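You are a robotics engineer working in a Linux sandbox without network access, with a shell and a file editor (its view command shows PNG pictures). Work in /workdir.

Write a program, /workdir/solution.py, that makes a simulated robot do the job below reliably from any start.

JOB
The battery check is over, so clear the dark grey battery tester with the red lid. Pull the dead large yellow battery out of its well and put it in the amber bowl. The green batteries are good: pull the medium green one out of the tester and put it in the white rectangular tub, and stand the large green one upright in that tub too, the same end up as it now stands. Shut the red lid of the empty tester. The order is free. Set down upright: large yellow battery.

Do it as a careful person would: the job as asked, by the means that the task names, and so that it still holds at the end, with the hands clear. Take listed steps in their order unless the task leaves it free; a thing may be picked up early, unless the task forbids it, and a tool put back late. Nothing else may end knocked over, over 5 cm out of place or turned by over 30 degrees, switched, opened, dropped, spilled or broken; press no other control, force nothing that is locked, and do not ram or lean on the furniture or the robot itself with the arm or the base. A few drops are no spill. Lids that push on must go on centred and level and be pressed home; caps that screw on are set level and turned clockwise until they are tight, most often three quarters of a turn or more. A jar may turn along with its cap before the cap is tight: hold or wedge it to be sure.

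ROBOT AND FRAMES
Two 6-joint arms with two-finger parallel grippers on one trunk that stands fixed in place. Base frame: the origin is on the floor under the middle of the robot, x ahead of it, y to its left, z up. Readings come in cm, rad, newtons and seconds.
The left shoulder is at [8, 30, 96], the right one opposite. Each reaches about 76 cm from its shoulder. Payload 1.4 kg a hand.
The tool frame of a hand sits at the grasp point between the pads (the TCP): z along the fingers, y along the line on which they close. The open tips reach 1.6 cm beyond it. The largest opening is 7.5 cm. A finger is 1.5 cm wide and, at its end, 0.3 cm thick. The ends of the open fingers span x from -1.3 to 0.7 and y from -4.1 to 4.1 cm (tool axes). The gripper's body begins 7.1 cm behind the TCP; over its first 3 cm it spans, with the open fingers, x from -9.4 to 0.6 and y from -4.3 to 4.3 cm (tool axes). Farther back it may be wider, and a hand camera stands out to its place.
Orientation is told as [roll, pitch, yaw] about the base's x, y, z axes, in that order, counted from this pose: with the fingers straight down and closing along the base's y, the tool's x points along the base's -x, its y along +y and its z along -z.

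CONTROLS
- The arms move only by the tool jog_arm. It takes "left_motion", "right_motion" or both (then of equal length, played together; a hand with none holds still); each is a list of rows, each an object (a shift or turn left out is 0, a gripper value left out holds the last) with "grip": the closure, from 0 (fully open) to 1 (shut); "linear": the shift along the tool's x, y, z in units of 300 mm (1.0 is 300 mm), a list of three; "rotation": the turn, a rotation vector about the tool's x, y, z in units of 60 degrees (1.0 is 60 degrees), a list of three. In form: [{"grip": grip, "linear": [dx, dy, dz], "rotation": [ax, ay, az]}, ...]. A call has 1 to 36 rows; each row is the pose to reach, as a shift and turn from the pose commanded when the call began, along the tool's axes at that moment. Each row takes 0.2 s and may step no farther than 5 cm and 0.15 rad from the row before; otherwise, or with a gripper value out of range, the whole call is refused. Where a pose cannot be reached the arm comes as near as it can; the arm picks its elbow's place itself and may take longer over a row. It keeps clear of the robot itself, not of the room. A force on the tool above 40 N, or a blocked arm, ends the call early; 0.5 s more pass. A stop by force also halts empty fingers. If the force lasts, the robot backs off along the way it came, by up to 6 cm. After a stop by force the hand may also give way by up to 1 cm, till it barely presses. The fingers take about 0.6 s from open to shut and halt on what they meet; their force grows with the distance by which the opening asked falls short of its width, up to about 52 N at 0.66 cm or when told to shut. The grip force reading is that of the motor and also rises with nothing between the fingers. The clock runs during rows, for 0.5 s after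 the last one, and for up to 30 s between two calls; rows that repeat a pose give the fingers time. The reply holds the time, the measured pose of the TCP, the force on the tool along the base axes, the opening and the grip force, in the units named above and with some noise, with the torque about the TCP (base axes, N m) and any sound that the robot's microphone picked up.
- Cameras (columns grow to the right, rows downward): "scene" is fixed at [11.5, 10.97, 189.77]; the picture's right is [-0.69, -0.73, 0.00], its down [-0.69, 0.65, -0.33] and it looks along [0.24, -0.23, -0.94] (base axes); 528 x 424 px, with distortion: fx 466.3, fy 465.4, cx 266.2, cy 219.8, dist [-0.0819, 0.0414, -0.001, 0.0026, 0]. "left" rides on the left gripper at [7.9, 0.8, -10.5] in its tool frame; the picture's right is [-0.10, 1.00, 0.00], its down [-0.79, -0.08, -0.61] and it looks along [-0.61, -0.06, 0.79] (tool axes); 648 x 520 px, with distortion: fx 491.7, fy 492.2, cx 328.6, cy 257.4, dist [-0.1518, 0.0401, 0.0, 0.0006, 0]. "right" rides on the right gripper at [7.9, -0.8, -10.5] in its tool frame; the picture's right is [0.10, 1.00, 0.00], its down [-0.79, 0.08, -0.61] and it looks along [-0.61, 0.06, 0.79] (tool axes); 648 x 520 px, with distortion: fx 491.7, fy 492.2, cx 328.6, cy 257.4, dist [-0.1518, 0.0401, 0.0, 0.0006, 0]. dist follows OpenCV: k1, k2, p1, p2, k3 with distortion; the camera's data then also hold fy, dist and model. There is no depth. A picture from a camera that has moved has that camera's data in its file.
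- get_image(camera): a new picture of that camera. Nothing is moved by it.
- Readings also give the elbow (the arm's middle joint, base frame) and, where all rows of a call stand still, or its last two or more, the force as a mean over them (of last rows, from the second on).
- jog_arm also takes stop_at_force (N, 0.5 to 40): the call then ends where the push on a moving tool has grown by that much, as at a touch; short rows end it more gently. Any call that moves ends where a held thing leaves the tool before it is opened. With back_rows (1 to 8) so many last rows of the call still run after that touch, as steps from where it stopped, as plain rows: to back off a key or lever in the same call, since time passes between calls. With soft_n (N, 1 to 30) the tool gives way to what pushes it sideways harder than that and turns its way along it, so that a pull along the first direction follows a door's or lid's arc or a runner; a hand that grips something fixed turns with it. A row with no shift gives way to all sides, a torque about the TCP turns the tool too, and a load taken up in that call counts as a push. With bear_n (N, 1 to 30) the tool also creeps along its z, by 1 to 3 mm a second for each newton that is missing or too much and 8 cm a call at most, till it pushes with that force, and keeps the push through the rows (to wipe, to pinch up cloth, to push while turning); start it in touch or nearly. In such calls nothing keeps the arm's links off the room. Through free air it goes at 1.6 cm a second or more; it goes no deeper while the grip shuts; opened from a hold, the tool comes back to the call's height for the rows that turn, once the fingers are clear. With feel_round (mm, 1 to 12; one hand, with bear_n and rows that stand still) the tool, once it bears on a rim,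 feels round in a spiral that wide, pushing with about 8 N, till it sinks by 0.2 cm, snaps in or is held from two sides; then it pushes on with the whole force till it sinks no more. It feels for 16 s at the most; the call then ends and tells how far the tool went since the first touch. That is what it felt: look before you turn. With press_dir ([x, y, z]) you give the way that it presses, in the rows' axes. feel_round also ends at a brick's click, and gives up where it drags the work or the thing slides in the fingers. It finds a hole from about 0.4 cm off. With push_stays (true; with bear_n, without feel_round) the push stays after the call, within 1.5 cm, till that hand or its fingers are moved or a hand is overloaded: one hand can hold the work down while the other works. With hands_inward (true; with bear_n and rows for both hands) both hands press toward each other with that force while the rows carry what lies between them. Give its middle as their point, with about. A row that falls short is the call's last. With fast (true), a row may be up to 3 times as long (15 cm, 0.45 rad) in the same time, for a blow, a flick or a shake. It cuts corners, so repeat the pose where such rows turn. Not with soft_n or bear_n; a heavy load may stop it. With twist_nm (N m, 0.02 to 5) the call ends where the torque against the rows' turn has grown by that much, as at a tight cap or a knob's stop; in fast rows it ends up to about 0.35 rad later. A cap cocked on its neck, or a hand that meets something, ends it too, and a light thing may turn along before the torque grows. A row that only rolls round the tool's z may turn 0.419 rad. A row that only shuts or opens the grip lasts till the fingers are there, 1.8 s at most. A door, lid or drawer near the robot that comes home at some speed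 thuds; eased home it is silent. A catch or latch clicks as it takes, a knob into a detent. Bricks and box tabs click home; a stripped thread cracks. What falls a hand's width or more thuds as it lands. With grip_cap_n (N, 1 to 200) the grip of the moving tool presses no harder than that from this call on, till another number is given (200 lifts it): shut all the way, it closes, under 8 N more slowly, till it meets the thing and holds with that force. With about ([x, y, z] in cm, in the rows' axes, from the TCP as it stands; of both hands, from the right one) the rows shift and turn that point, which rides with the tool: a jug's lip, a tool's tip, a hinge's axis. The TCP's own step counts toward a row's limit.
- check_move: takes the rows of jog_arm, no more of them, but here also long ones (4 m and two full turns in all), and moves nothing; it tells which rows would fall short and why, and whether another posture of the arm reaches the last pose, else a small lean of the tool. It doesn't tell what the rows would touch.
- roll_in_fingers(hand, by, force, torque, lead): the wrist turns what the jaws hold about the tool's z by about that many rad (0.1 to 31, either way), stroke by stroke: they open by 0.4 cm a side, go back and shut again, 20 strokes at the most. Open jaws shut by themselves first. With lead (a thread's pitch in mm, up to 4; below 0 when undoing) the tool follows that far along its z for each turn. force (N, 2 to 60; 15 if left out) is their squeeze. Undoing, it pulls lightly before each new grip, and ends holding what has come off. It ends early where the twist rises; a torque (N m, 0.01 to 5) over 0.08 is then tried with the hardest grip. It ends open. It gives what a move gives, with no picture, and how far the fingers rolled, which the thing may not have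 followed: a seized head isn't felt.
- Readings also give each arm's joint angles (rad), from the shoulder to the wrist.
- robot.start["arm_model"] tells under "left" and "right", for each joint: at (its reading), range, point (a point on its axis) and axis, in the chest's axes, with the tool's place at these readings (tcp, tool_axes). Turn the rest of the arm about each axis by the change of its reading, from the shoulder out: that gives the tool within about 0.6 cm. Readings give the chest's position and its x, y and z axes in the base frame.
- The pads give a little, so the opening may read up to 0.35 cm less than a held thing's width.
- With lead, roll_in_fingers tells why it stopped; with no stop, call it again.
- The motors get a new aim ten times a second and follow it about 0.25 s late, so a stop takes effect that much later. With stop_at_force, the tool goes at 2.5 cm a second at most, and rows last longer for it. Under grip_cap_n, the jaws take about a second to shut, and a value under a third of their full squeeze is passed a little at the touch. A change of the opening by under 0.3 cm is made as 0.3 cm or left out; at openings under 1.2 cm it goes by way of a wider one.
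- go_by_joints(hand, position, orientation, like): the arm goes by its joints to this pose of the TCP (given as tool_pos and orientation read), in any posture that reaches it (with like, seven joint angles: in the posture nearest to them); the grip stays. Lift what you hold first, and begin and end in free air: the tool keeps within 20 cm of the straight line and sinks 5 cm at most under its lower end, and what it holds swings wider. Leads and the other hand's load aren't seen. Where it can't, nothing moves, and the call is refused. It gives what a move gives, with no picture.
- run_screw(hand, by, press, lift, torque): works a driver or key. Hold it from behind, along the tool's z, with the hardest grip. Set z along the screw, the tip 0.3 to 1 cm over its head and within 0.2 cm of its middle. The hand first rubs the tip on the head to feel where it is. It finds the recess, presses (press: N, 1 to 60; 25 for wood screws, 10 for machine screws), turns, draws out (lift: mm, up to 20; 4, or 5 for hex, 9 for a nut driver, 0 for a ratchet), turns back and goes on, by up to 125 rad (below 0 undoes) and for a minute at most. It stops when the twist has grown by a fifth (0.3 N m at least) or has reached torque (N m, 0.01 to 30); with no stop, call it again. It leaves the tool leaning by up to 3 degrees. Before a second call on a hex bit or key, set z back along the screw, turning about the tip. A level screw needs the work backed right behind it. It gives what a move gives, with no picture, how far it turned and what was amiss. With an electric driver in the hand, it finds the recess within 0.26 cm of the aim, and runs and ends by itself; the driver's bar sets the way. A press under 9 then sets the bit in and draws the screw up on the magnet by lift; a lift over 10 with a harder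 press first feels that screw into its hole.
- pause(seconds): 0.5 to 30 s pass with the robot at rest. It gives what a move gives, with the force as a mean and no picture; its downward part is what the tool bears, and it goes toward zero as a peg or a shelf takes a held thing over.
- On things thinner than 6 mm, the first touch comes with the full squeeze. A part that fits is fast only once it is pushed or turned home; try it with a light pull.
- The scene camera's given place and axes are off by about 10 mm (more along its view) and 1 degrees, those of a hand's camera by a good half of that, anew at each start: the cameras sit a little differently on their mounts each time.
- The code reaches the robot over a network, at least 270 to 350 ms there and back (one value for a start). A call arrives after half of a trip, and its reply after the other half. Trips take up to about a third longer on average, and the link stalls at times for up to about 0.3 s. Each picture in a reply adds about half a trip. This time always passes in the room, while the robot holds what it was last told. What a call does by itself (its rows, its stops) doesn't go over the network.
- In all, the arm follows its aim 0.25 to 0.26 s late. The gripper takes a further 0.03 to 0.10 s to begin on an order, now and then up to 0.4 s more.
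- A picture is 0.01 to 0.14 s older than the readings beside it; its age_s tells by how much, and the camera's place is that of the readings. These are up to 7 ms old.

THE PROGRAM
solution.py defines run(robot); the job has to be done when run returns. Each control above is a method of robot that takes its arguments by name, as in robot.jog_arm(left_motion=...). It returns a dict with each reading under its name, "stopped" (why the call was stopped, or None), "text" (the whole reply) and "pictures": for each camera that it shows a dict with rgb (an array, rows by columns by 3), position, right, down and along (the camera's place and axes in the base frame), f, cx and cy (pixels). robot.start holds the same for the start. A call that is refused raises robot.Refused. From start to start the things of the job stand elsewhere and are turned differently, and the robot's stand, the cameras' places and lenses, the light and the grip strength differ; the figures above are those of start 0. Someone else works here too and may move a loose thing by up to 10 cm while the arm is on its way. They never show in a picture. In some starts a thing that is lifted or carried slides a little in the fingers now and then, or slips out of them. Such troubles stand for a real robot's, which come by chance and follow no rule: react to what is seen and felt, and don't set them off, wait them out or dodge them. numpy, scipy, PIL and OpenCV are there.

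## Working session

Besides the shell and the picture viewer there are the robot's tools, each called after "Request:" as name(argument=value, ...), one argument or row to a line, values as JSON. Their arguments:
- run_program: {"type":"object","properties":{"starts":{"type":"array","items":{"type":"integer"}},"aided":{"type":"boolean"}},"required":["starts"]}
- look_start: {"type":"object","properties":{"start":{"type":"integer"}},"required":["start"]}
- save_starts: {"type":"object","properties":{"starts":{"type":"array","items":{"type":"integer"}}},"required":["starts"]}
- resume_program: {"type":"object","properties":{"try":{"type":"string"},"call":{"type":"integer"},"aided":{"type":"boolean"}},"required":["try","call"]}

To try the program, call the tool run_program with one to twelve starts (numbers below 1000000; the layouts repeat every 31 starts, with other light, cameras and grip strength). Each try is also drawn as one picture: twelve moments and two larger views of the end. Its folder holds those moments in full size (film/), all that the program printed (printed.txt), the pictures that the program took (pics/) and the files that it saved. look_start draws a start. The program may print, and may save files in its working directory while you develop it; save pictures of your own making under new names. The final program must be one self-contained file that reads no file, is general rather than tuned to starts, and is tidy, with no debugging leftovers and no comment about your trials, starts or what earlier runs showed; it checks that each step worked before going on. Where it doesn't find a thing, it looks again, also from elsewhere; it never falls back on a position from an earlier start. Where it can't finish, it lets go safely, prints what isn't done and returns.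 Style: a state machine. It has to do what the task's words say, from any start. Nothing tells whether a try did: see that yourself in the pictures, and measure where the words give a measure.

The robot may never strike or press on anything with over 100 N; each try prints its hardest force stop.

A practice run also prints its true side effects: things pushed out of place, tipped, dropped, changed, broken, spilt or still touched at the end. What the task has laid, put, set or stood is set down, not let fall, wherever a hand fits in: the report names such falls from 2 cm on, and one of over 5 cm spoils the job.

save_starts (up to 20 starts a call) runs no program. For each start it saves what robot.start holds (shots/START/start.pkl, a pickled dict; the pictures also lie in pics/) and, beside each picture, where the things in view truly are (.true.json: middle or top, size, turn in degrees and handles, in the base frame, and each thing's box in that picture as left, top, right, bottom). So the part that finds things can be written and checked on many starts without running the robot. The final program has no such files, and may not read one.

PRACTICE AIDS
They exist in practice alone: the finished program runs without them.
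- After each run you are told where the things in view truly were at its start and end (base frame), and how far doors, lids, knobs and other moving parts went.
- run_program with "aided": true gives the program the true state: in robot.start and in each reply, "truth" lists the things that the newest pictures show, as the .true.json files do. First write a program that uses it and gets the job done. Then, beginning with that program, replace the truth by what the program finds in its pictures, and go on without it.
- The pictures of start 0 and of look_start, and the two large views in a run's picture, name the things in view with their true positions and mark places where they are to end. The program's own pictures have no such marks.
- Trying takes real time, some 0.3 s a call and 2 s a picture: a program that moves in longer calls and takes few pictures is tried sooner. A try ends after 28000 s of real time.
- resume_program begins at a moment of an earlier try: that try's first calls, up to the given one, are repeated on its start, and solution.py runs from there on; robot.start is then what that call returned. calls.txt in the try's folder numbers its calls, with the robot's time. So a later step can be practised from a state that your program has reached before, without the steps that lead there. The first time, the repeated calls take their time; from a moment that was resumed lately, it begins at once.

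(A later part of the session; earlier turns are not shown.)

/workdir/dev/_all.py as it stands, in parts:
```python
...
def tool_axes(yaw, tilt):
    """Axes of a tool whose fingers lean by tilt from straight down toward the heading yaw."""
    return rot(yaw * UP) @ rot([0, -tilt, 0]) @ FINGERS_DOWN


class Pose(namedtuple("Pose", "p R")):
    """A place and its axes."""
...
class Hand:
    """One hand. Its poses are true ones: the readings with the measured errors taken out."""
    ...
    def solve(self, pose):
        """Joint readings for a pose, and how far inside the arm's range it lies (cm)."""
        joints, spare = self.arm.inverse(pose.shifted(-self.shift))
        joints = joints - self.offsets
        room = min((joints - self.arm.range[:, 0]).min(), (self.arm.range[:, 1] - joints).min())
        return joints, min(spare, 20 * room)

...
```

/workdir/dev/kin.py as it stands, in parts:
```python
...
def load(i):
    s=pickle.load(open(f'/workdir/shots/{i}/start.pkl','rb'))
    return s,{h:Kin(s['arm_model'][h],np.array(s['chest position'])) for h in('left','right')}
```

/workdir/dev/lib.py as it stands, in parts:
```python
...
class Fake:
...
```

View /workdir/start0/pics/000_scene.png

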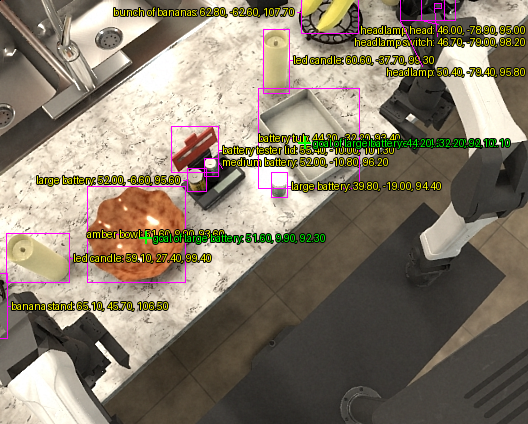

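```bash
cd /workdir; cut -c1-200 runs/014_start3/log.txt | grep -v "^     fit" | head -220 | awk 'NR<=215' | cut -c1-150
```

```text
== wake 
[1] l t=2 n=5 read=[39.4  30.29 98.15] F=[ 1.5  0.8 -1.6] w=7.51 gf=0.2  
[2] l t=5 n=14 read=[ 25.67  43.68 108.47] F=[ 1.6 -0.8  1.3] w=7.51 gf=0.1  
[3] r t=7 n=5 read=[ 39.55 -30.35  98.16] F=[-0.8  0.3 -4.1] w=7.51 gf=0.1  
[4] r t=11 n=15 read=[ 25.56 -43.69 108.53] F=[ 1.1  1.3 -0.8] w=7.51 gf=0.1  
== survey 
[5] pic scene bowl[60.0, 37.0, 93.6] large[54.0, 11.7, 94.4] large[67.0, 18.4, 95.6] lid[70.4, 15.0, 101.3]a100.0 medium[67.0, 14.2, 96.2] tub[60.8, -
     find_tester 0.66 [68.63 14.85] 0
     find_tub 0.69 [ 59.25 -13.  ] 100
     find_bowl 0.88 [58.5  36.75] 0
== calibrate 
[6] l t=18 n=16 read=[ 49.1   18.89 106.63] F=[-5.1  1.7 -3.7] w=7.51 gf=0.0  
[7] pic left tester[66.2, 15.0, 95.0]
[8] l t=20 n=3 read=[ 49.1   18.86 106.65] F=[-2.8  1.7 -2. ] w=4.22 gf=0.1  
[9] pic left 
[10] l t=25 n=15 read=[ 27.89  42.77 108.21] F=[ 3.7 -0.1  2.9] w=4.22 gf=0.1  
[11] r t=30 n=22 read=[ 48.46   2.41 106.85] F=[-4.4 -3.6 -3.9] w=7.51 gf=0.1  
[12] pic right 
[13] r t=32 n=3 read=[ 48.58   2.51 106.99] F=[-2.3 -2.4 -1.6] w=4.22 gf=0.0  
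[14] pic right 
== choose 
== aim large green battery right tilt 58 yaw 42 c0.2 place [58.56 -9.06 91.8 ] 22 c0.6 True
[15] r t=36 n=12 read=[ 46.67   5.63 105.97] F=[7.5 5.3 3.1] w=7.51 gf=0.1  
[16] r t=38 n=3 read=[ 48.72   7.53 101.61] F=[1.7 3.4 3.2] w=7.51 gf=0.1  
[17] pic right 
== reach large green battery
[18] r t=40 n=3 read=[50.43  8.36 97.28] F=[-2.7 -2.2  1.4] w=5.81 gf=0.0  
[19] r t=41 n=3 read=[51.12  8.99 96.12] F=[-5.1 -3.4  0. ] w=5.81 gf=0.1  
[20] r t=42 n=1 read=[51.29  9.19 96.13] F=[-7.4 -5.7 -1.5] w=5.81 gf=0.0  
[21] pic right large[58.9, 19.1, 94.4]
!! SETBACK reach the large green battery is not where it was
== recover large green battery
[22] pic right 
[23] r t=45 n=3 read=[51.42  9.16 99.63] F=[ 0.2  0.  -3.4] w=7.51 gf=0.1  
[24] r t=47 n=4 read=[ 49.19   7.24 106.08] F=[-1.1 -1.  -3. ] w=7.51 gf=0.1  
[25] pic right 
[26] r t=53 n=23 read=[ 27.68 -42.62 108.57] F=[ 2.8 -0.9  4. ] w=7.51 gf=0.1  
== survey large green battery
[27] pic scene 
     find_tester 0.64 [68.63 14.83] -1
     find_tub 0.69 [ 59.25 -13.  ] 100
     find_bowl 0.88 [58.5  36.75] 0
== calibrate large green battery
== choose large green battery
== search large green battery
[28] l t=59 n=17 read=[ 40.1   13.38 106.53] F=[-3.8  1.1 -3.1] w=7.51 gf=0.1  
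[29] pic left 
== choose large green battery
== aim large green battery left tilt 45 yaw -12 c0.0 place [50.63  2.83 91.4 ] -31 c3.4 False
[30] l t=62 n=7 read=[ 49.59  20.98 105.65] F=[-0.9 -0.3  1.7] w=7.51 gf=0.1  
[31] l t=64 n=3 read=[ 52.56  20.36 101.21] F=[-0.8 -0.6  2.6] w=7.51 gf=0.1  
[32] pic left 
== reach large green battery
[33] l t=66 n=3 read=[55.29 20.27 96.11] F=[ 2.4 -0.2  1.5] w=5.81 gf=0.1  
[34] l t=67 n=3 read=[56.19 20.06 95.07] F=[-2.8  0.   1.2] w=5.81 gf=0.1  
[35] pic left 
[36] l t=70 n=7 read=[59.04 19.37 95.32] F=[-6.3  2.1 -2.1] w=5.81 gf=0.1  
== close large green battery
[37] l t=72 n=3 read=[59.09 19.34 95.36] F=[-5.9  1.  -0.1] w=3.22 gf=54.6  
== lift large green battery
[38] l t=74 n=7 read=[58.56 19.41 97.36] F=[-4.3  1.  -3.8] w=3.22 gf=54.4  
[39] l t=75 n=1 read=[59.01 19.32 98.03] F=[ 4.3 -1.5 -0.3] w=3.22 gf=55.0  
[40] l t=76 n=1 read=[59.11 19.31 98.07] F=[-3.3  0.4 -1.9] w=3.22 gf=55.0  
[41] pic left large[58.9, 19.2, 97.1]t1
== carry large green battery
[42] l t=80 n=12 read=[ 52.39   2.99 101.31] F=[-9.3  6.2 -6.5] w=3.22 gf=54.8  
[43] pic left large[52.2, 2.6, 100.3]
== lower large green battery
[44] l t=82 n=4 read=[52.43  2.93 97.19] F=[ 5.5 -3.1  1.9] w=3.22 gf=55.3  
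[45] l t=83 n=1 read=[52.29  3.13 96.86] F=[ 7.3 -3.4  0.4] w=3.22 gf=54.6  
[46] l t=84 n=1 read=[52.32  3.17 96.84] F=[-1.1  1.  -3.2] w=3.22 gf=54.7  
[47] l t=86 n=3 read=[52.38  3.22 96.45] F=[ 5.8 -3.4  0.6] w=3.22 gf=55.3  
[48] l t=87 n=3 read=[52.39  3.25 95.69] F=[ 3.4 -3.3  0.6] w=3.22 gf=54.9  
[49] l t=88 n=3 read=[52.52  3.06 95.49] F=[ 2.3 -2.3  1.1] w=3.22 gf=54.5  
[50] l t=90 n=3 read=[52.8   3.02 95.46] F=[ 0.8 -1.   1.7] w=3.22 gf=54.2  
== release large green battery
[51] l t=91 n=1 read=[52.42  3.24 95.48] F=[-5.8  2.9 -3.5] w=3.22 gf=55.3  
[52] l t=93 n=3 read=[52.38  3.22 95.45] F=[-1.7  0.1  0.2] w=5.03 gf=0.0  
[53] l t=95 n=6 read=[ 51.54   3.79 100.84] F=[ 0.3 -0.1 -2.1] w=5.03 gf=0.1  
[54] l t=96 n=4 read=[ 48.92   5.48 106.82] F=[-2.3  0.2 -3.5] w=7.51 gf=0.0  
[55] l t=99 n=8 read=[ 44.17   8.59 107.52] F=[-2.7  0.9 -1.5] w=7.51 gf=0.1  
[56] pic left large[52.2, 2.7, 94.4]
== choose large green battery
[57] l t=104 n=19 read=[ 28.    43.14 108.95] F=[2.  0.4 3.2] w=7.51 gf=0.0  
== aim large green battery right tilt 48 yaw 26 c0.2 place [58.56 -9.06 91.8 ] 22 c0.6 True
[58] r t=110 n=21 read=[ 44.07  -1.64 106.34] F=[1.8 0.7 1.6] w=7.51 gf=0.0  
[59] r t=111 n=3 read=[ 46.35   0.18 101.46] F=[0.5 0.9 2.5] w=7.51 gf=0.1  
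[60] pic right 
== reach large green battery
[61] r t=113 n=3 read=[48.28  0.7  97.01] F=[-1.7 -1.7  2.4] w=5.81 gf=0.0  
[62] r t=114 n=3 read=[49.21  1.22 95.94] F=[-0.1 -0.6 -0.1] w=5.81 gf=0.0  
[63] r t=115 n=1 read=[49.33  1.29 96.04] F=[0.4 0.5 1.9] w=5.81 gf=0.0  
[64] r t=117 n=1 read=[49.23  1.17 95.47] F=[6.2 6.4 2.1] w=5.81 gf=0.1  
[65] r t=118 n=1 read=[49.2   1.14 95.44] F=[ 2.7  3.6 -0.6] w=5.81 gf=0.1  
[66] r t=119 n=1 read=[49.02  1.05 95.53] F=[ 0.2  1.6 -1.8] w=5.81 gf=0.0  
[67] pic right 
[68] r t=120 n=1 read=[49.05  1.01 95.55] F=[ 0.3  1.6 -2.4] w=5.81 gf=0.0  
[69] r t=121 n=1 read=[49.22  1.03 96.1 ] F=[-0.9 -0.6 -1.8] w=5.81 gf=0.0  
[70] pic right 
[71] r t=124 n=8 read=[52.25  2.35 97.19] F=[-6.1 -3.9 -1.7] w=5.81 gf=0.0  
[72] r t=126 n=1 read=[52.31  2.42 96.25] F=[-4.  -2.8 -0.6] w=5.81 gf=0.0  
[73] r t=126 n=1 read=[52.37  2.48 96.02] F=[-5.7 -2.7 -0.8] w=5.81 gf=0.1  
== close large green battery
[74] r t=128 n=3 read=[52.42  2.49 96.05] F=[-1.5 -0.7  1. ] w=3.22 gf=55.2  
== lift large green battery
[75] r t=130 n=7 read=[52.17  2.22 97.94] F=[-4.2 -4.6 -2.7] w=3.22 gf=55.1  
[76] r t=132 n=1 read=[52.29  2.31 98.31] F=[-6.  -3.3 -3.1] w=3.22 gf=54.9  
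[77] r t=132 n=1 read=[52.58  2.61 98.98] F=[-1.3 -2.2 -3.6] w=3.22 gf=54.8  
[78] pic right large[52.5, 2.8, 97.3]
== carry large green battery
[79] r t=136 n=11 read=[ 60.1   -8.34 102.28] F=[-11.2  -4.   -7.1] w=3.22 gf=55.0  
[80] r t=137 n=1 read=[ 60.21  -8.28 101.91] F=[-8.6 -2.3 -4.6] w=3.22 gf=55.1  
[81] pic scene large[60.1, -8.0, 100.3]t1
     find_tub 0.30 [ 84.5  -36.25] 100
[82] pic right 
== lower large green battery
[83] r t=141 n=5 read=[60.54 -8.18 97.71] F=[-10.6  -4.4  -3.6] w=3.22 gf=54.9  
[84] r t=142 n=3 read=[60.57 -8.11 97.35] F=[ 0.6  0.7 -0.5] w=3.22 gf=54.9  
[85] r t=144 n=3 read=[60.85 -8.01 96.58] F=[7.8 3.9 2.8] w=3.22 gf=55.3  
[86] r t=145 n=3 read=[61.08 -7.84 96.54] F=[11.   4.5  4.1] w=3.22 gf=55.3  
[87] r t=146 n=3 read=[61.21 -7.86 96.46] F=[4.2 3.3 3.9] w=3.22 gf=55.2  
== release large green battery
[88] r t=147 n=1 read=[60.65 -8.13 96.54] F=[-7.4 -1.7 -6.2] w=3.22 gf=54.8  
[89] r t=149 n=3 read=[60.7  -8.01 96.61] F=[-3.2 -1.4 -2.1] w=5.03 gf=0.1  
[90] r t=151 n=6 read=[ 59.56  -8.51 101.36] F=[ 2.4  1.3 -1.7] w=5.03 gf=0.1  
[91] r t=153 n=4 read=[ 56.84  -9.65 107.01] F=[ 2.5  1.6 -0.8] w=7.51 gf=0.0  
[92] r t=155 n=7 read=[ 51.57 -11.61 107.9 ] F=[3.6 0.6 1.9] w=7.51 gf=0.1  
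[93] pic right large[60.2, -8.0, 94.8]
== choose large green battery
[94] r t=160 n=19 read=[ 27.9  -42.93 109.13] F=[ 3.  -0.7  3.8] w=7.51 gf=0.0  
== aim large yellow battery left tilt 58 yaw -11 c0.2 place [58.5  36.75 92.3 ] 7 c0.0 True
[95] l t=165 n=17 read=[ 58.13  20.12 106.98] F=[-7.3  1.9 -3.3] w=7.51 gf=0.1  
[96] l t=166 n=3 read=[ 61.1   19.63 103.72] F=[-9.7  1.5 -3.6] w=7.51 gf=0.1  
[97] l t=167 n=1 read=[ 61.15  19.41 103.2 ] F=[-8.6  0.9 -3.1] w=7.51 gf=0.1  
[98] l t=168 n=1 read=[ 61.06  19.36 103.12] F=[-0.3 -0.2  1. ] w=7.51 gf=0.0  
[99] l t=169 n=1 read=[ 60.71  19.55 102.38] F=[-5.4  0.9 -1.7] w=7.51 gf=0.0  
[100] pic left 
== reach large yellow battery
[101] l t=171 n=3 read=[62.37 19.31 96.84] F=[ 0.3 -0.6  2. ] w=4.0 gf=0.1  
[102] l t=173 n=3 read=[63.31 19.15 95.88] F=[-6.   1.4 -1.4] w=4.0 gf=0.0  
[103] l t=174 n=1 read=[63.87 18.98 96.35] F=[-7.2  1.8 -1.5] w=4.0 gf=0.0  
[104] l t=175 n=1 read=[63.9  19.   96.37] F=[-3.8  0.  -1.5] w=4.0 gf=0.0  
[105] l t=176 n=1 read=[63.98 19.09 96.47] F=[ 2.5 -0.5  0.4] w=4.0 gf=0.1  
[106] pic left 
[107] l t=177 n=1 read=[63.79 19.66 95.86] F=[ 6.8 -0.5  0.4] w=4.0 gf=0.1  
[108] l t=178 n=1 read=[63.7  19.57 96.35] F=[-2.2 -0.4 -1.8] w=4.0 gf=0.0  
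[109] l t=180 n=1 read=[63.65 19.38 96.64] F=[ 5.5 -1.2  0.4] w=4.0 gf=0.1  
[110] pic left 
[111] l t=181 n=1 read=[63.56 19.15 96.79] F=[ 6.5  1.  -0.9] w=4.0 gf=0.1  
[112] pic left 
[113] l t=184 n=8 read=[66.99 18.32 97.77] F=[-3.1  0.6  0.5] w=4.0 gf=0.1  
[114] l t=185 n=1 read=[67.02 18.29 96.8 ] F=[-10.    2.7  -1.8] w=4.0 gf=0.0  
== close large yellow battery
[115] l t=187 n=3 read=[67.04 18.31 96.82] F=[-6.5  1.5 -0.3] w=3.18 gf=54.4  
== lift large yellow battery
[116] l t=189 n=7 read=[66.68 18.38 98.57] F=[-8.9  1.9 -4.2] w=3.18 gf=54.5  
[117] l t=190 n=1 read=[66.92 18.44 98.85] F=[-3.7  1.4 -2.3] w=3.18 gf=54.5  
[118] l t=191 n=1 read=[66.98 18.38 98.97] F=[ 3.3 -1.  -0.5] w=3.18 gf=54.8  
[119] l t=192 n=1 read=[67.08 18.38 99.1 ] F=[ 0.3 -0.9 -2.5] w=3.18 gf=54.8  
[120] l t=193 n=1 read=[67.17 18.39 99.45] F=[ 6.2 -0.7 -1.9] w=3.18 gf=55.0  
[121] pic left large[67.1, 18.1, 98.1] lid[70.1, 15.1, 101.3]a100.0 medium[66.7, 14.2, 96.2] tester[65.9, 15.0, 95.0]
== carry large yellow battery
[122] l t=197 n=12 read=[ 60.42  36.4  102.95] F=[ 1.6 -0.1 -1.9] w=3.18 gf=55.1  
[123] l t=198 n=1 read=[ 60.04  36.25 102.61] F=[-4.9 -0.6 -4.1] w=3.18 gf=54.5  
[124] l t=199 n=1 read=[ 60.1   36.17 102.45] F=[ 0.2  0.3 -0.6] w=3.18 gf=55.2  
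[125] l t=200 n=1 read=[ 60.26  36.19 102.16] F=[-3.   0.8 -2. ] w=3.18 gf=54.7  
[126] pic scene large[60.0, 36.4, 101.0]t2
     find_bowl 0.82 [58.75 36.75] 0
[127] pic left 
== lower large yellow battery
[128] l t=203 n=4 read=[60.59 36.02 98.73] F=[0.5 0.5 0.6] w=3.18 gf=54.7  
[129] l t=204 n=1 read=[60.49 36.03 98.05] F=[-0.2  0.3  0.8] w=3.18 gf=54.8  
[130] l t=206 n=3 read=[60.46 36.06 97.18] F=[-0.4 -0.9  0.6] w=3.18 gf=55.1  
[131] l t=207 n=3 read=[60.58 36.1  96.23] F=[1.5 0.  0.9] w=3.18 gf=55.0  
[132] l t=208 n=3 read=[60.95 36.09 96.13] F=[ 0.1 -0.1  3.3] w=3.18 gf=55.1  
[133] l t=210 n=3 read=[61.29 36.16 96.13] F=[ 0.1 -0.4  2.7] w=3.18 gf=55.1  
== release large yellow battery
[134] l t=211 n=1 read=[61.19 36.07 96.18] F=[ 2.4  0.6 -0.6] w=3.18 gf=54.9  
[135] l t=213 n=3 read=[61.18 36.12 96.16] F=[-0.7 -0.1  1. ] w=5.11 gf=0.0  
[136] l t=215 n=6 read=[ 59.6   36.   100.64] F=[-3.7 -0.6 -3.9] w=5.11 gf=0.1  
[137] l t=216 n=3 read=[ 56.72  35.52 105.83] F=[-4.8 -0.8 -4.4] w=7.47 gf=0.1  
[138] l t=220 n=14 read=[ 51.52  34.79 106.54] F=[-9.2 -1.7 -7.6] w=7.47 gf=0.0  
[139] pic left large[61.1, 36.1, 95.0]
== choose large yellow battery
== aim medium green battery left tilt 55 yaw -15 c0.8 place [50.14  3.19 91.58] -31 c3.4 False
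[140] l t=224 n=13 read=[ 58.14  16.46 105.74] F=[2.4 0.1 0.1] w=7.47 gf=0.0  
[141] l t=225 n=3 read=[ 60.92  15.56 102.92] F=[-10.3   3.6  -4.1] w=7.47 gf=0.1  
[142] l t=226 n=1 read=[ 60.7   15.73 102.78] F=[-1.6  0.8 -1. ] w=7.47 gf=0.0  
[143] l t=228 n=1 read=[ 60.4   15.95 102.75] F=[-3.8  1.8 -2.1] w=7.47 gf=0.0  
[144] pic left 
== reach medium green battery
[145] l t=230 n=3 read=[62.59 15.43 97.69] F=[-3.7  0.9  0.7] w=3.33 gf=0.0  
[146] l t=231 n=3 read=[63.53 15.26 96.56] F=[-5.5  1.6  0.1] w=3.33 gf=0.1  
[147] l t=232 n=1 read=[64.04 15.11 97.02] F=[ 0.7 -0.4  0.6] w=3.33 gf=0.0  
[148] l t=233 n=1 read=[63.89 15.18 96.44] F=[ 2.4 -0.2  1.9] w=3.33 gf=0.1  
[149] pic left 
[150] l t=235 n=1 read=[63.55 15.68 95.69] F=[ 7.1 -2.2  1.3] w=3.33 gf=0.0  
[151] l t=236 n=1 read=[63.36 15.67 96.74] F=[ 8.8 -2.   0.9] w=3.33 gf=0.1  
[152] l t=237 n=1 read=[63.36 15.67 96.73] F=[ 5.6 -1.1  0.3] w=3.33 gf=0.0  
[153] l t=238 n=1 read=[63.39 15.61 96.8 ] F=[-4.7  1.2 -1.8] w=3.33 gf=0.1  
[154] l t=239 n=1 read=[63.47 15.58 97.08] F=[-7.4  2.6 -2.3] w=3.33 gf=0.0  
[155] pic left 
[156] l t=240 n=1 read=[63.62 15.34 97.35] F=[-6.5  1.5 -2.2] w=3.33 gf=0.0  
[157] l t=241 n=1 read=[63.62 15.32 97.17] F=[-0.3  1.5  1.8] w=3.33 gf=0.0  
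[158] l t=242 n=1 read=[63.48 15.29 96.5 ] F=[-1.7  1.4  0.6] w=3.33 gf=0.0  
[159] pic left 
[160] l t=245 n=8 read=[66.74 14.21 95.58] F=[-14.3   3.8  -2.6] w=3.33 gf=0.2  
[161] l t=246 n=1 read=[66.78 14.21 95.72] F=[-1.   0.7 -0.9] w=3.29 gf=0.0  
[162] l t=248 n=1 read=[66.83 14.21 95.78] F=[-0.3  0.4 -1.2] w=3.29 gf=0.1  
[163] l t=248 n=1 read=[67.07 14.21 96.13] F=[11.6 -3.4  1.3] w=3.33 gf=0.1  
[164] l t=250 n=1 read=[67.06 14.19 96.54] F=[ 3.2 -1.9 -0.2] w=3.33 gf=0.2  
== close medium green battery
[165] l t=251 n=3 read=[67.03 14.16 96.53] F=[ 0.3 -0.5  0.3] w=2.41 gf=54.9  
== lift medium green battery
[166] l t=254 n=7 read=[ 66.77  14.27 100.33] F=[ 3.3 -1.4 -0.8] w=2.41 gf=55.1  
```

```bash
cd /workdir; cat runs/017_start6/log.txt | cut -c1-220 | tail -50; cat shots/0/pics/000_scene.true.json | python3 -c "
import json,sys
d=json.load(sys.stdin)
for t in d['things']:
    if 'batt' in t['name'] or 'bowl' in t['name'] or 'candle' in t['name']: print(t)
print([k for k in d])
print({k:d[k] for k in d if k!='things'})"
```

```text
TRIAL 2 2.0 0.9
[1] pic left bowl[55.7, 35.9, 93.6] large[47.9, 17.3, 93.1]t90 large[67.0, 18.4, 95.6] lid[70.4, 15.0, 101.3]a100.0 medium[67.0, 14.2, 96.2] tester[66.2, 15.0, 95.0] tub[55.5, -17.0, 93.4]
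     fit [46.27 16.1  92.42] up=[0.21 0.98 0.  ] f=0.71 tool [-1.96  0.23  0.82]
[2] l t=99 n=1 read=[47.97 19.42 93.51] F=[1.5 0.6 0.7] w=5.52 gf=0.0  
[3] l t=102 n=3 read=[48.05 19.45 93.54] F=[ 0.6 -0.5  0.3] w=3.28 gf=5.9  
[4] pic left large[47.7, 17.3, 93.0]t90
[5] l t=104 n=5 read=[47.55 19.63 94.86] F=[-7.3  3.  -5.4] w=3.24 gf=5.2  
[6] pic left large[47.3, 17.5, 94.4]t89
[7] l t=107 n=8 read=[47.7  19.58 98.11] F=[-5.4  2.3 -3.6] w=3.24 gf=5.3  
[8] pic left large[47.4, 17.3, 97.5]t88
[9] l t=111 n=12 read=[47.8  19.48 93.36] F=[ 4.7 -1.6  4.5] w=3.24 gf=4.6  
[10] l t=113 n=3 read=[47.78 19.49 93.38] F=[ 0.2 -0.3  0.2] w=5.52 gf=0.1  
[11] l t=115 n=2 read=[47.5  19.54 94.9 ] F=[ 0.9  0.3 -2.5] w=5.52 gf=0.0  
TRIAL 1 2.0 0.9
[12] pic left large[46.5, 17.5, 93.0]t89
     fit [44.94 16.3  92.47] up=[0.22 0.97 0.01] f=0.71 tool [-2.1  -0.88  1.98]
[13] l t=117 n=5 read=[46.51 19.74 93.14] F=[ 5.2 -1.2  1.3] w=5.52 gf=0.1  
[14] l t=118 n=1 read=[46.48 19.79 93.16] F=[-4.6  1.  -2.7] w=5.52 gf=0.1  
[15] l t=119 n=1 read=[46.53 19.68 93.61] F=[-0.4  0.1 -2.3] w=5.52 gf=0.1  
[16] l t=123 n=3 read=[46.68 19.63 93.88] F=[ 1.7 -1.  -0.1] w=3.28 gf=5.3  
[17] pic left large[46.4, 17.5, 93.0]t90
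[18] l t=125 n=5 read=[46.59 19.61 95.87] F=[-2.3  2.1 -3.6] w=3.24 gf=2.3  
[19] pic left large[46.5, 17.6, 94.1]t68
[20] l t=128 n=8 read=[46.48 19.5  99.53] F=[-6.8  3.5 -4.7] w=3.24 gf=2.2  
[21] pic left large[47.2, 19.5, 95.7]t9
{'name': 'large battery', 'centre': [52.0, -6.6, 95.6], 'size': [3.3, 3.2, 6.1], 'yaw': -90.0, 'tilt': 0, 'foot_top_z': [92.6, 98.7], 'box': [187, 168, 206, 191]}
{'name': 'amber bowl', 'centre': [51.6, 9.9, 93.6], 'size': [20.0, 19.0, 4.5], 'yaw': -72.0, 'tilt': 0, 'foot_top_z': [91.4, 95.9], 'box': [87, 186, 185, 282]}
{'name': 'medium battery', 'centre': [52.0, -10.8, 96.2], 'size': [2.6, 2.5, 5.0], 'yaw': -90.0, 'tilt': 0, 'foot_top_z': [93.7, 98.7], 'box': [204, 158, 218, 176]}
{'name': 'battery tub', 'centre': [44.2, -32.2, 93.4], 'size': [20.0, 14.0, 4.0], 'yaw': -9.0, 'tilt': 0, 'foot_top_z': [91.4, 95.4], 'box': [258, 88, 359, 188]}
{'name': 'large battery', 'centre': [39.8, -19.0, 94.4], 'size': [3.3, 3.2, 6.1], 'yaw': 147.0, 'tilt': 0, 'foot_top_z': [91.4, 97.5], 'box': [271, 172, 287, 197]}
{'name': 'battery tester lid', 'centre': [55.4, -10.0, 101.3], 'handles': [[56.1, -10.0, 104.6]], 'moves': 'turns', 'axis': [0.0, 1.0, 0.0], 'pivot': [55.0, -10.0, 99.1], 'now': 100.0, 'shut_open': [0.0, 100.0], 'box': [171, 126, 218, 172]}
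{'name': 'led candle', 'centre': [59.1, 27.4, 99.4], 'size': [5.4, 5.4, 16.1], 'yaw': 10.0, 'tilt': 0, 'foot_top_z': [91.4, 107.5], 'box': [6, 233, 69, 282]}
{'name': 'led candle', 'centre': [60.6, -37.7, 99.3], 'size': [5.4, 5.4, 15.8], 'yaw': 60.0, 'tilt': 0, 'foot_top_z': [91.4, 107.2], 'box': [263, 29, 289, 93]}
['time_s', 'things']
{'time_s': 0.0}
```

```bash
cd /workdir; cat dev/t8.py; cat dev/pics.py dev/crop.py; grep -n "pic" runs/014_start6/log.txt | cut -c1-110 | sed -n 8,30p; grep -n "left the tool" runs/014_start*/log.txt | cut -c1-260
```

```text
exec(open('/workdir/dev/cases.py').read())
ims=[]
for d,base,lo,hi,ci,truth,u in (('014_start6','014_start6',43,70,0,[47.9,17.3,93.1],78),('015_start6','014_start6',1,17,0,[47.9,17.3,93.1],78),('014_start2','014_start2',128,150,2,[57.7,11,92.7],147),('014_start1','014_start1',118,119,0,[59.6,-8.8,93.4],None)):
    S,L=pickle.load(open(f'/workdir/runs/{d}/log.pkl','rb')); snaps=pickle.load(open(f'/workdir/runs/{base}/snap.pkl','rb'))
    job=_loads([x for x in snaps if x[1]=='choose'][0][2]); cell=job_cells()[ci]; last=S
    for i,(name,kw,rep) in enumerate(L[:hi],1):
        if name!='get_image': last=rep; continue
        if i<lo or kw['camera']=='scene': continue
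        H=job.hands[kw['camera']=='right']; H.reply=last; pic=rep['pictures'][H.side]
        v=HandView(pic,H,H.arm.inverse(camera_pose(pic)@H.told_mount.inverse())[0]); v.screens=[(Tub.WALLS,job.scene.tub.pose),(job.tester.model([]),job.tester.pose)]
        for px,area in blobs(v,cell.colour,150)[:6]:
            m=v.on_plane(px,COUNTER+cell.radius)
            if m is None or norm(m-truth)>5: continue
            t=time.time(); P,f=spot_cell(v,cell,px,COUNTER); t=time.time()-t
            txt=''
            if not stands(P):
                Q,g=sight_resting(v,cell,end_for_end(cell,P),1); b=[band_contrast(v,cell,x) for x in(P,Q)]
                txt=f'{bearing(P.R[:,2])/DEG:.0f} (true {u}) flipped f={g:.2f} band {[x and round(x,3) for x in b]}'
            print(d,i,f'{t:.1f}s',P.p-truth,f'f={f:.2f}',txt); ims.append(crop(v,cell,P,f'{d[9:]}:{i} {f:.2f}'))
mosaic(ims,8)
import sys,pickle,cv2,numpy as np
exec(open('/workdir/dev/lib.py').read())
ims=[]; cache={}
cols=int(sys.argv[1])
for a in sys.argv[2:]:
    d,ns=a.split(':')
    S,L=pickle.load(open(f'/workdir/runs/{d}/log.pkl','rb'))
    for n in ns.split(','):
        lo,hi=int(n.split('-')[0]),int(n.split('-')[-1])
        for i in range(lo,min(hi,len(L))+1):
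            name,kw,rep=L[i-1]
            if name!='get_image': continue
            im=rep['pictures'][kw['camera']]['rgb']
            if kw['camera']!='scene': im=im[::-1,::-1]
            im=np.ascontiguousarray(im); cv2.putText(im,f'{d[4:]}:{i}',(5,25),0,0.8,(255,0,255),2); ims.append(im)
mosaic(ims,cols,scale=min(1,1560/(648*cols)))
import sys,glob,cv2,numpy as np
ims=[]
for a in sys.argv[1:]:
    d,n=a.split(':')
    for f in sorted(glob.glob(f'/workdir/runs/{d}/o{int(n):03d}_*.jpg'))[-1:]:
        im=cv2.imread(f); m=(im[...,0]>200)&(im[...,1]>200)&(im[...,2]<90); y,x=np.nonzero(m)
        if len(x)<5: continue
        r=int(max(np.ptp(x),np.ptp(y))*0.75)+10
        c=cv2.resize(cv2.getRectSubPix(im,(2*r,2*r),(float(x.min()+x.max())/2,float(y.min()+y.max())/2)),(370,370),interpolation=cv2.INTER_CUBIC)
        cv2.putText(c,a[4:],(5,20),0,0.6,(255,0,255),2); ims.append(c)
while len(ims)%4: ims.append(ims[0]*0)
cv2.imwrite('/workdir/v/a.png',np.vstack([np.hstack(ims[i:i+4]) for i in range(0,len(ims),4)]))
42:[24] pic right 
48:[29] pic right 
52:[32] pic right 
55:[34] pic right 
65:[41] pic right large[48.7, 14.5, 96.9]
71:[43] pic right large[47.9, 17.3, 93.1]t90
74:[46] pic right 
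77:[48] pic scene 
85:[50] pic left 
88:[52] pic left 
92:[55] pic right 
95:[58] pic left 
98:[61] pic right 
102:[64] pic left 
105:[65] pic left 
108:[68] pic left 
111:[70] pic scene 
119:[72] pic left 
122:[74] pic left 
126:[77] pic right 
129:[80] pic left 
132:[83] pic right 
136:[86] pic left 
runs/014_start2/log.txt:179:[127] l t=186 n=19 read=[ 60.76   6.12 100.41] F=[-0.4  0.6 -0.3] w=0.0 gf=41.8 stopped in row 9 (left hand): the held thing left the tool; the commanded pose is now the measured one ['stopped in row 9 (left hand): the held thing le
runs/014_start2/log.txt:180:!! SETBACK carry the left arm stopped: stopped in row 9 (left hand): the held thing left the tool; the commanded pose is now the measured one
runs/014_start6/log.txt:68:[42] r t=69 n=20 read=[ 46.5   10.79 104.28] F=[ 0.7  0.  -0.5] w=0.0 gf=42.1 stopped in row 5 (right hand): the held thing left the tool; the commanded pose is now the measured one ['stopped in row 5 (right hand): the held thing lef
runs/014_start6/log.txt:69:!! SETBACK carry the right arm stopped: stopped in row 5 (right hand): the held thing left the tool; the commanded pose is now the measured one
```

```bash
cd /workdir/dev; cat cases.py | head -30; python3 t8.py
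```

```text
exec(open('/workdir/dev/lib.py').read()); exec(open('/workdir/dev/spy.py').read().split('def note')[0]); _t=open('/workdir/dev/spy.py').read()
class Spy: pass
exec(_t[_t.index('import io'):_t.index('def _wrap')])
def mkview(pic,c):
    v=HandView.__new__(HandView); View.__init__(v,pic,blur=0.9); v.width=c['width']
    class H:
        mount=c['tool'].inverse()@c['camera']; true=staticmethod(lambda j:c['tool'])
    v.hand=H; v.joints=None; v.place(); v.screens=c['screens']; return v
def cases(runs):
    cells={c.name:c for c in job_cells()}
    for d in runs:
        S,L=pickle.load(open(f'/workdir/runs/{d}/log.pkl','rb')); seen=set()
        job=_loads([x for x in pickle.load(open(f'/workdir/runs/{d}/snap.pkl','rb')) if x[1]=='calibrate'][0][2])
        off=job.tester.pose.p-[t for t in S['truth'] if t['name']=='battery tester lid'][0]['pivot']; off[2]=0
        for b in pickle.load(open(f'/workdir/runs/{d}/sights.pkl','rb')):
            c=_loads(b)
            if c['n'] in seen: continue
            seen.add(c['n']); rep=L[c['n']-1][2]
            if c['side'] not in rep.get('pictures',{}) or L[c['n']-1][0]!='get_image': continue
            T=[t for t in rep['truth'] if t['name']==c['cell'].split()[0]+' battery' and norm(t['centre']+off-c['pose'].p)<5]
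            if T: yield d,c,mkview(rep['pictures'][c['side']],c),cells[c['cell']],np.array(T[0]['centre'])+off,T[0]['tilt']
def crop(v,cell,P,txt,size=190):
    im=overlay(v,[(cell.model,P)])[::-1,::-1]; r=int(2100/norm(P.p-v.camera.p)); u=v.project(P.p)
    im=np.ascontiguousarray(cv2.resize(cv2.getRectSubPix(np.ascontiguousarray(im),(2*r,2*r),tuple(map(float,u))),(size,size),interpolation=cv2.INTER_AREA)[::-1,::-1])
    cv2.putText(im,txt,(2,14),0,0.45,(255,0,255),1); return im
014_start6 43 0.4s [-0.41 -1.6  -0.55] f=0.67 -98 (true 78) flipped f=0.66 band [None, np.float64(0.17)]
014_start6 46 0.4s [-1.62  0.02 -0.33] f=0.51 14 (true 78) flipped f=0.00 band [np.float64(0.084), None]
014_start6 50 0.4s [-1.1  -1.47 -0.33] f=0.78 79 (true 78) flipped f=0.75 band [np.float64(0.136), np.float64(0.058)]
014_start6 52 0.4s [-0.69 -1.11 -0.42] f=0.91 78 (true 78) flipped f=0.70 band [np.float64(0.169), np.float64(0.031)]
014_start6 61 0.4s [-0.12  0.17 -1.9 ] f=0.78 -98 (true 78) flipped f=0.66 band [np.float64(0.109), np.float64(0.176)]
014_start6 64 0.4s [-1.18 -0.64 -0.33] f=0.88 76 (true 78) flipped f=0.54 band [np.float64(0.136), None]
014_start6 65 0.4s [-1.26 -0.59 -0.26] f=0.84 76 (true 78) flipped f=0.54 band [np.float64(0.136), None]
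014_start6 68 0.4s [-0.42 -0.77 -0.77] f=0.90 78 (true 78) flipped f=0.69 band [np.float64(0.139), None]
015_start6 2 0.4s [-0.75 -1.49 -0.47] f=0.90 78 (true 78) flipped f=0.80 band [np.float64(0.155), np.float64(0.041)]
015_start6 8 0.5s [-1.55 -1.34 -0.76] f=0.83 78 (true 78) flipped f=0.63 band [np.float64(0.094), np.float64(0.032)]
015_start6 11 0.5s [-1.63 -1.23 -0.72] f=0.74 78 (true 78) flipped f=0.56 band [np.float64(0.164), np.float64(0.057)]
015_start6 13 0.5s [-1.85 -1.28 -0.75] f=0.79 78 (true 78) flipped f=0.47 band [np.float64(0.161), np.float64(0.05)]
015_start6 15 0.5s [-2.06 -1.17  0.86] f=0.88 79 (true 78) flipped f=0.50 band [np.float64(0.11), np.float64(0.051)]
014_start2 135 0.4s [-0.23 -0.7  -0.21] f=0.75 146 (true 147) flipped f=0.60 band [np.float64(0.11), np.float64(0.141)]
014_start2 137 0.4s [-0.8   0.01  0.07] f=0.74 147 (true 147) flipped f=0.60 band [np.float64(0.121), np.float64(0.196)]
014_start2 140 0.4s [-0.34 -0.48 -0.54] f=0.91 146 (true 147) flipped f=0.87 band [np.float64(0.134), np.float64(0.038)]
014_start2 146 0.4s [-0.37 -0.28 -0.51] f=0.92 147 (true 147) flipped f=0.76 band [np.float64(0.147), np.float64(0.084)]
014_start1 118 0.4s [ 0.28  0.78 -0.2 ] f=0.79 87 (true None) flipped f=0.65 band [np.float64(0.06), np.float64(0.178)]
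014_start1 118 0.4s [-3.98 -3.57  0.46] f=0.00 
014_start1 119 0.4s [ 0.25  0.8  -0.19] f=0.77 88 (true None) flipped f=0.66 band [np.float64(0.062), np.float64(0.179)]
014_start1 119 0.4s [-4.02 -3.54  0.49] f=0.00 
```

View /workdir/v/a.png

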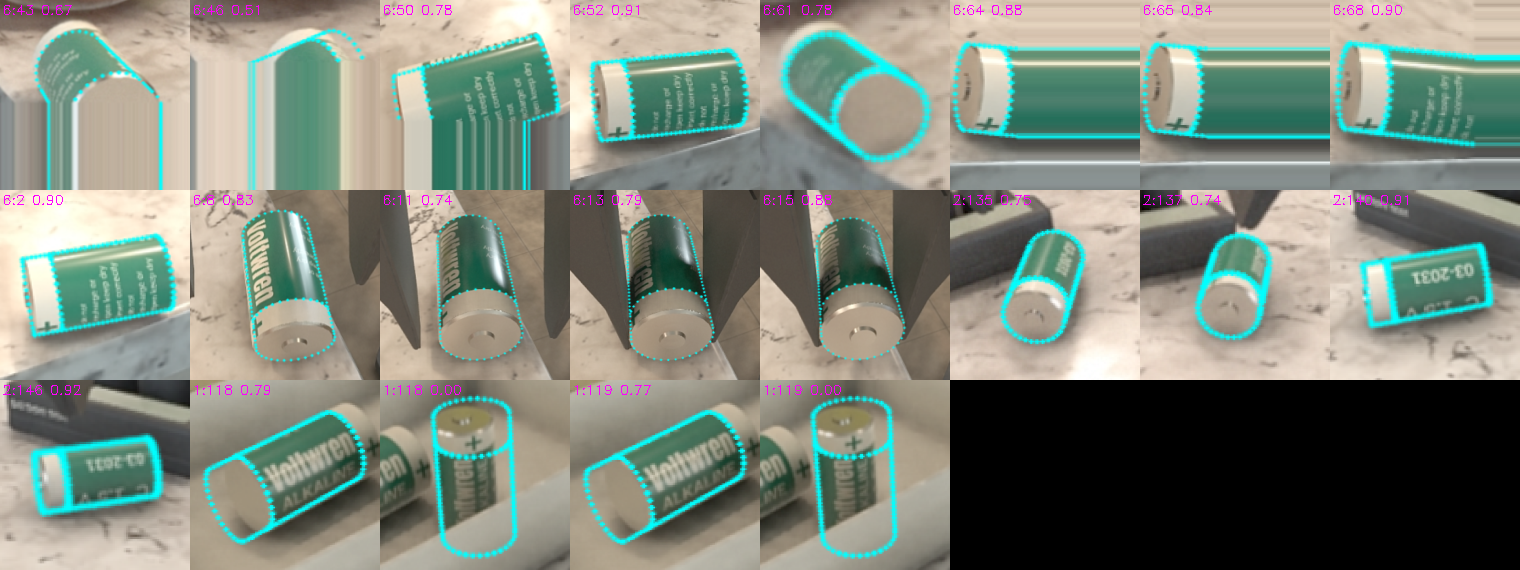

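```bash
cd /workdir; sed -n '/== shut_lid/,$p' runs/014_start5/log.txt | cut -c1-190; echo; sed -n '/== shut_lid/,$p' runs/014_start3/log.txt | cut -c1-190; python3 - <<'E'
exec(open('/workdir/dev/lib.py').read())
H=Hand(Fake(0),'left'); print(H.arm.range, H.arm.at, H.arm.base, H.arm.wrist, H.arm.links)
P=Pose(np.array([55,10,97.]),tool_axes(-0.4,0.8))
t=time.time()
for i in range(1000): H.solve(P)
print(time.time()-t,'ms')
E
```

```text
== shut_lid medium green battery
[102] l t=172 n=21 read=[ 59.22   7.87 111.75] F=[ 4.5 -3.4  1.6] w=7.46 gf=0.1  
[103] l t=173 n=2 read=[ 61.97   6.78 112.22] F=[-9.7  3.6 -4.9] w=7.46 gf=0.1  
[104] l t=174 n=1 read=[ 62.07   6.62 110.95] F=[-3.1  1.8 -2.1] w=7.46 gf=0.1  
[105] l t=175 n=1 read=[ 62.     6.41 110.85] F=[-0.7  0.3 -0.4] w=7.46 gf=0.1  
[106] l t=176 n=1 read=[ 62.03   6.31 110.62] F=[ 1.6 -0.8  1.7] w=7.46 gf=0.0  
[107] pic left 
     fit [69.76  6.22 91.58] up=[ 0.01 -0.01  1.  ] f=0.98 
[108] l t=178 n=5 read=[ 69.7    4.52 110.1 ] F=[-14.7   5.3  -6. ] w=0.0 gf=40.1  
[109] l t=179 n=1 read=[ 69.82   4.72 110.06] F=[ 8.7 -4.3  3.4] w=0.0 gf=40.1  
[110] l t=180 n=1 read=[ 69.97   4.77 110.25] F=[ 3.9 -2.3  1.4] w=0.0 gf=39.4  
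[111] l t=181 n=1 read=[ 69.98   4.77 109.91] F=[ 7.7 -3.   2.2] w=0.0 gf=39.8  
[112] l t=182 n=1 read=[ 69.88   4.81 110.29] F=[ 3.6 -1.9  0.1] w=0.0 gf=39.9  
[113] l t=188 n=25 read=[ 63.17   4.44 102.82] F=[-12.4   6.9  -2.9] w=0.0 gf=39.7  
!! SETBACK shut_lid a move was refused: row 1 steps farther than a row can; nothing moved
== recover medium green battery
[114] pic left lid[69.8, 5.3, 101.3]a97.5
[115] l t=191 n=3 read=[ 63.24   4.24 106.37] F=[-8.6  5.7 -3.9] w=7.5 gf=0.2  
[116] l t=192 n=2 read=[ 60.42   5.34 108.18] F=[ 9.2 -3.8  4.8] w=7.5 gf=0.1  
[117] pic left 
[118] l t=198 n=22 read=[ 25.32  43.41 109.7 ] F=[ 3.2 -0.6 -0.2] w=7.5 gf=0.1  
== survey medium green battery
[119] pic scene 
     find_tester 0.95 [70.03  5.58] 1
     find_tub 0.64 [ 57.25 -16.5 ] 136
     find_bowl 0.81 [55.25 30.5 ] 0
== calibrate medium green battery
== choose medium green battery
== shut_lid medium green battery
[120] l t=205 n=24 read=[ 59.58   6.56 109.83] F=[0. 1. 1.] w=7.5 gf=0.0  
[121] l t=206 n=2 read=[ 62.31   5.58 109.96] F=[-6.9  2.7 -2.4] w=7.5 gf=0.0  
[122] l t=207 n=1 read=[ 62.39   5.77 110.15] F=[-0.1 -0.9 -0.4] w=7.5 gf=0.1  
[123] pic left 
     fit [69.9   6.55 91.63] up=[-0.02 -0.01  1.  ] f=0.96 
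[124] l t=210 n=4 read=[ 69.93   5.06 110.27] F=[-12.5   5.9  -5.8] w=0.0 gf=44.6  
[125] l t=211 n=1 read=[ 69.87   5.15 110.79] F=[-7.9  3.4 -2.5] w=0.0 gf=44.4  
[126] l t=216 n=25 read=[ 63.76   4.28 103.38] F=[-10.2   4.6  -0.6] w=0.0 gf=44.3  
!! SETBACK shut_lid a move was refused: row 1 steps farther than a row can; nothing moved
== recover medium green battery
[127] pic left lid[67.2, 5.4, 99.3]a3.9 tester[65.7, 5.3, 95.0]
[128] l t=219 n=3 read=[ 63.56   4.38 105.11] F=[-8.5  4.5 -4.2] w=7.42 gf=0.0  
[129] l t=220 n=2 read=[ 60.94   5.21 106.75] F=[ 7.6 -2.8  3.3] w=7.42 gf=0.1  
[130] pic left lid[67.2, 5.4, 99.3]a4.0
[131] l t=226 n=22 read=[ 25.13  43.37 110.56] F=[2.3 0.2 2.8] w=7.42 gf=0.2  
== survey medium green battery
[132] pic scene 
     find_tester 0.34 [66.82  5.89] 11
     find_tub 0.65 [ 57.25 -16.5 ] 136
     find_bowl 0.81 [55.25 30.5 ] 0
!! SETBACK survey something is missing

== shut_lid medium green battery
[239] r t=358 n=18 read=[ 27.9  -42.75 109.06] F=[ 3.  -1.6  5.2] w=7.51 gf=0.2  
[240] l t=363 n=21 read=[ 60.63  16.8  107.21] F=[-7.1  2.5 -2.2] w=7.51 gf=0.0  
[241] l t=364 n=2 read=[ 63.62  15.94 107.33] F=[-9.9  2.3 -4.6] w=7.51 gf=0.0  
[242] l t=366 n=1 read=[ 63.67  16.11 107.13] F=[-5.6  1.1 -0.9] w=7.51 gf=0.1  
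[243] pic left 
     fit [68.12 15.42 91.57] up=[ 0. -0.  1.] f=0.89 
[244] l t=368 n=5 read=[ 71.77  15.54 107.53] F=[-8.9  1.2 -2.5] w=0.0 gf=36.5  
[245] l t=369 n=1 read=[ 71.76  15.43 107.12] F=[-6.8  0.9 -2. ] w=0.0 gf=37.1  
[246] l t=375 n=25 read=[ 65.21  14.95 100.38] F=[-3.4  0.8  2.7] w=0.0 gf=36.4  
[247] l t=377 n=9 read=[ 65.59  14.93 100.35] F=[-7.1  2.7 -0.3] w=0.0 gf=36.9  
[248] l t=381 n=13 read=[ 65.12  14.69 100.47] F=[-10.6   3.9  -3.7] w=0.0 gf=36.4  
[249] l t=385 n=15 read=[ 65.65  14.7  100.45] F=[ 3.2 -0.3 -0.7] w=0.0 gf=36.9  
[250] l t=389 n=19 read=[ 65.51  14.84 100.59] F=[-0.2 -0.1 -2. ] w=0.0 gf=36.8  ['heard: click']
[251] l t=391 n=2 read=[ 65.15  14.93 104.14] F=[-11.8   3.5  -5.4] w=0.0 gf=36.4  
[252] l t=392 n=5 read=[ 56.39  16.33 105.96] F=[ 6.3 -1.4  3. ] w=7.44 gf=0.1  
[253] pic left lid[67.5, 14.9, 99.2]a-0.0
[254] l t=397 n=17 read=[ 27.28  42.61 109.34] F=[ 1.1 -1.2  0.6] w=7.44 gf=0.0  
[[-2.58  3.02]
 [-1.54  2.06]
 [ 0.03  3.05]
 [-1.54  1.54]
 [ 0.03  3.11]
 [-2.06  2.06]] [-0.    0.08  1.53  1.53  1.58 -0.  ] [ 5.99 30.   91.89] [ -4.4    0.   -16.63] [26.4  25.23  7.41]
0.04048418998718262 ms
```

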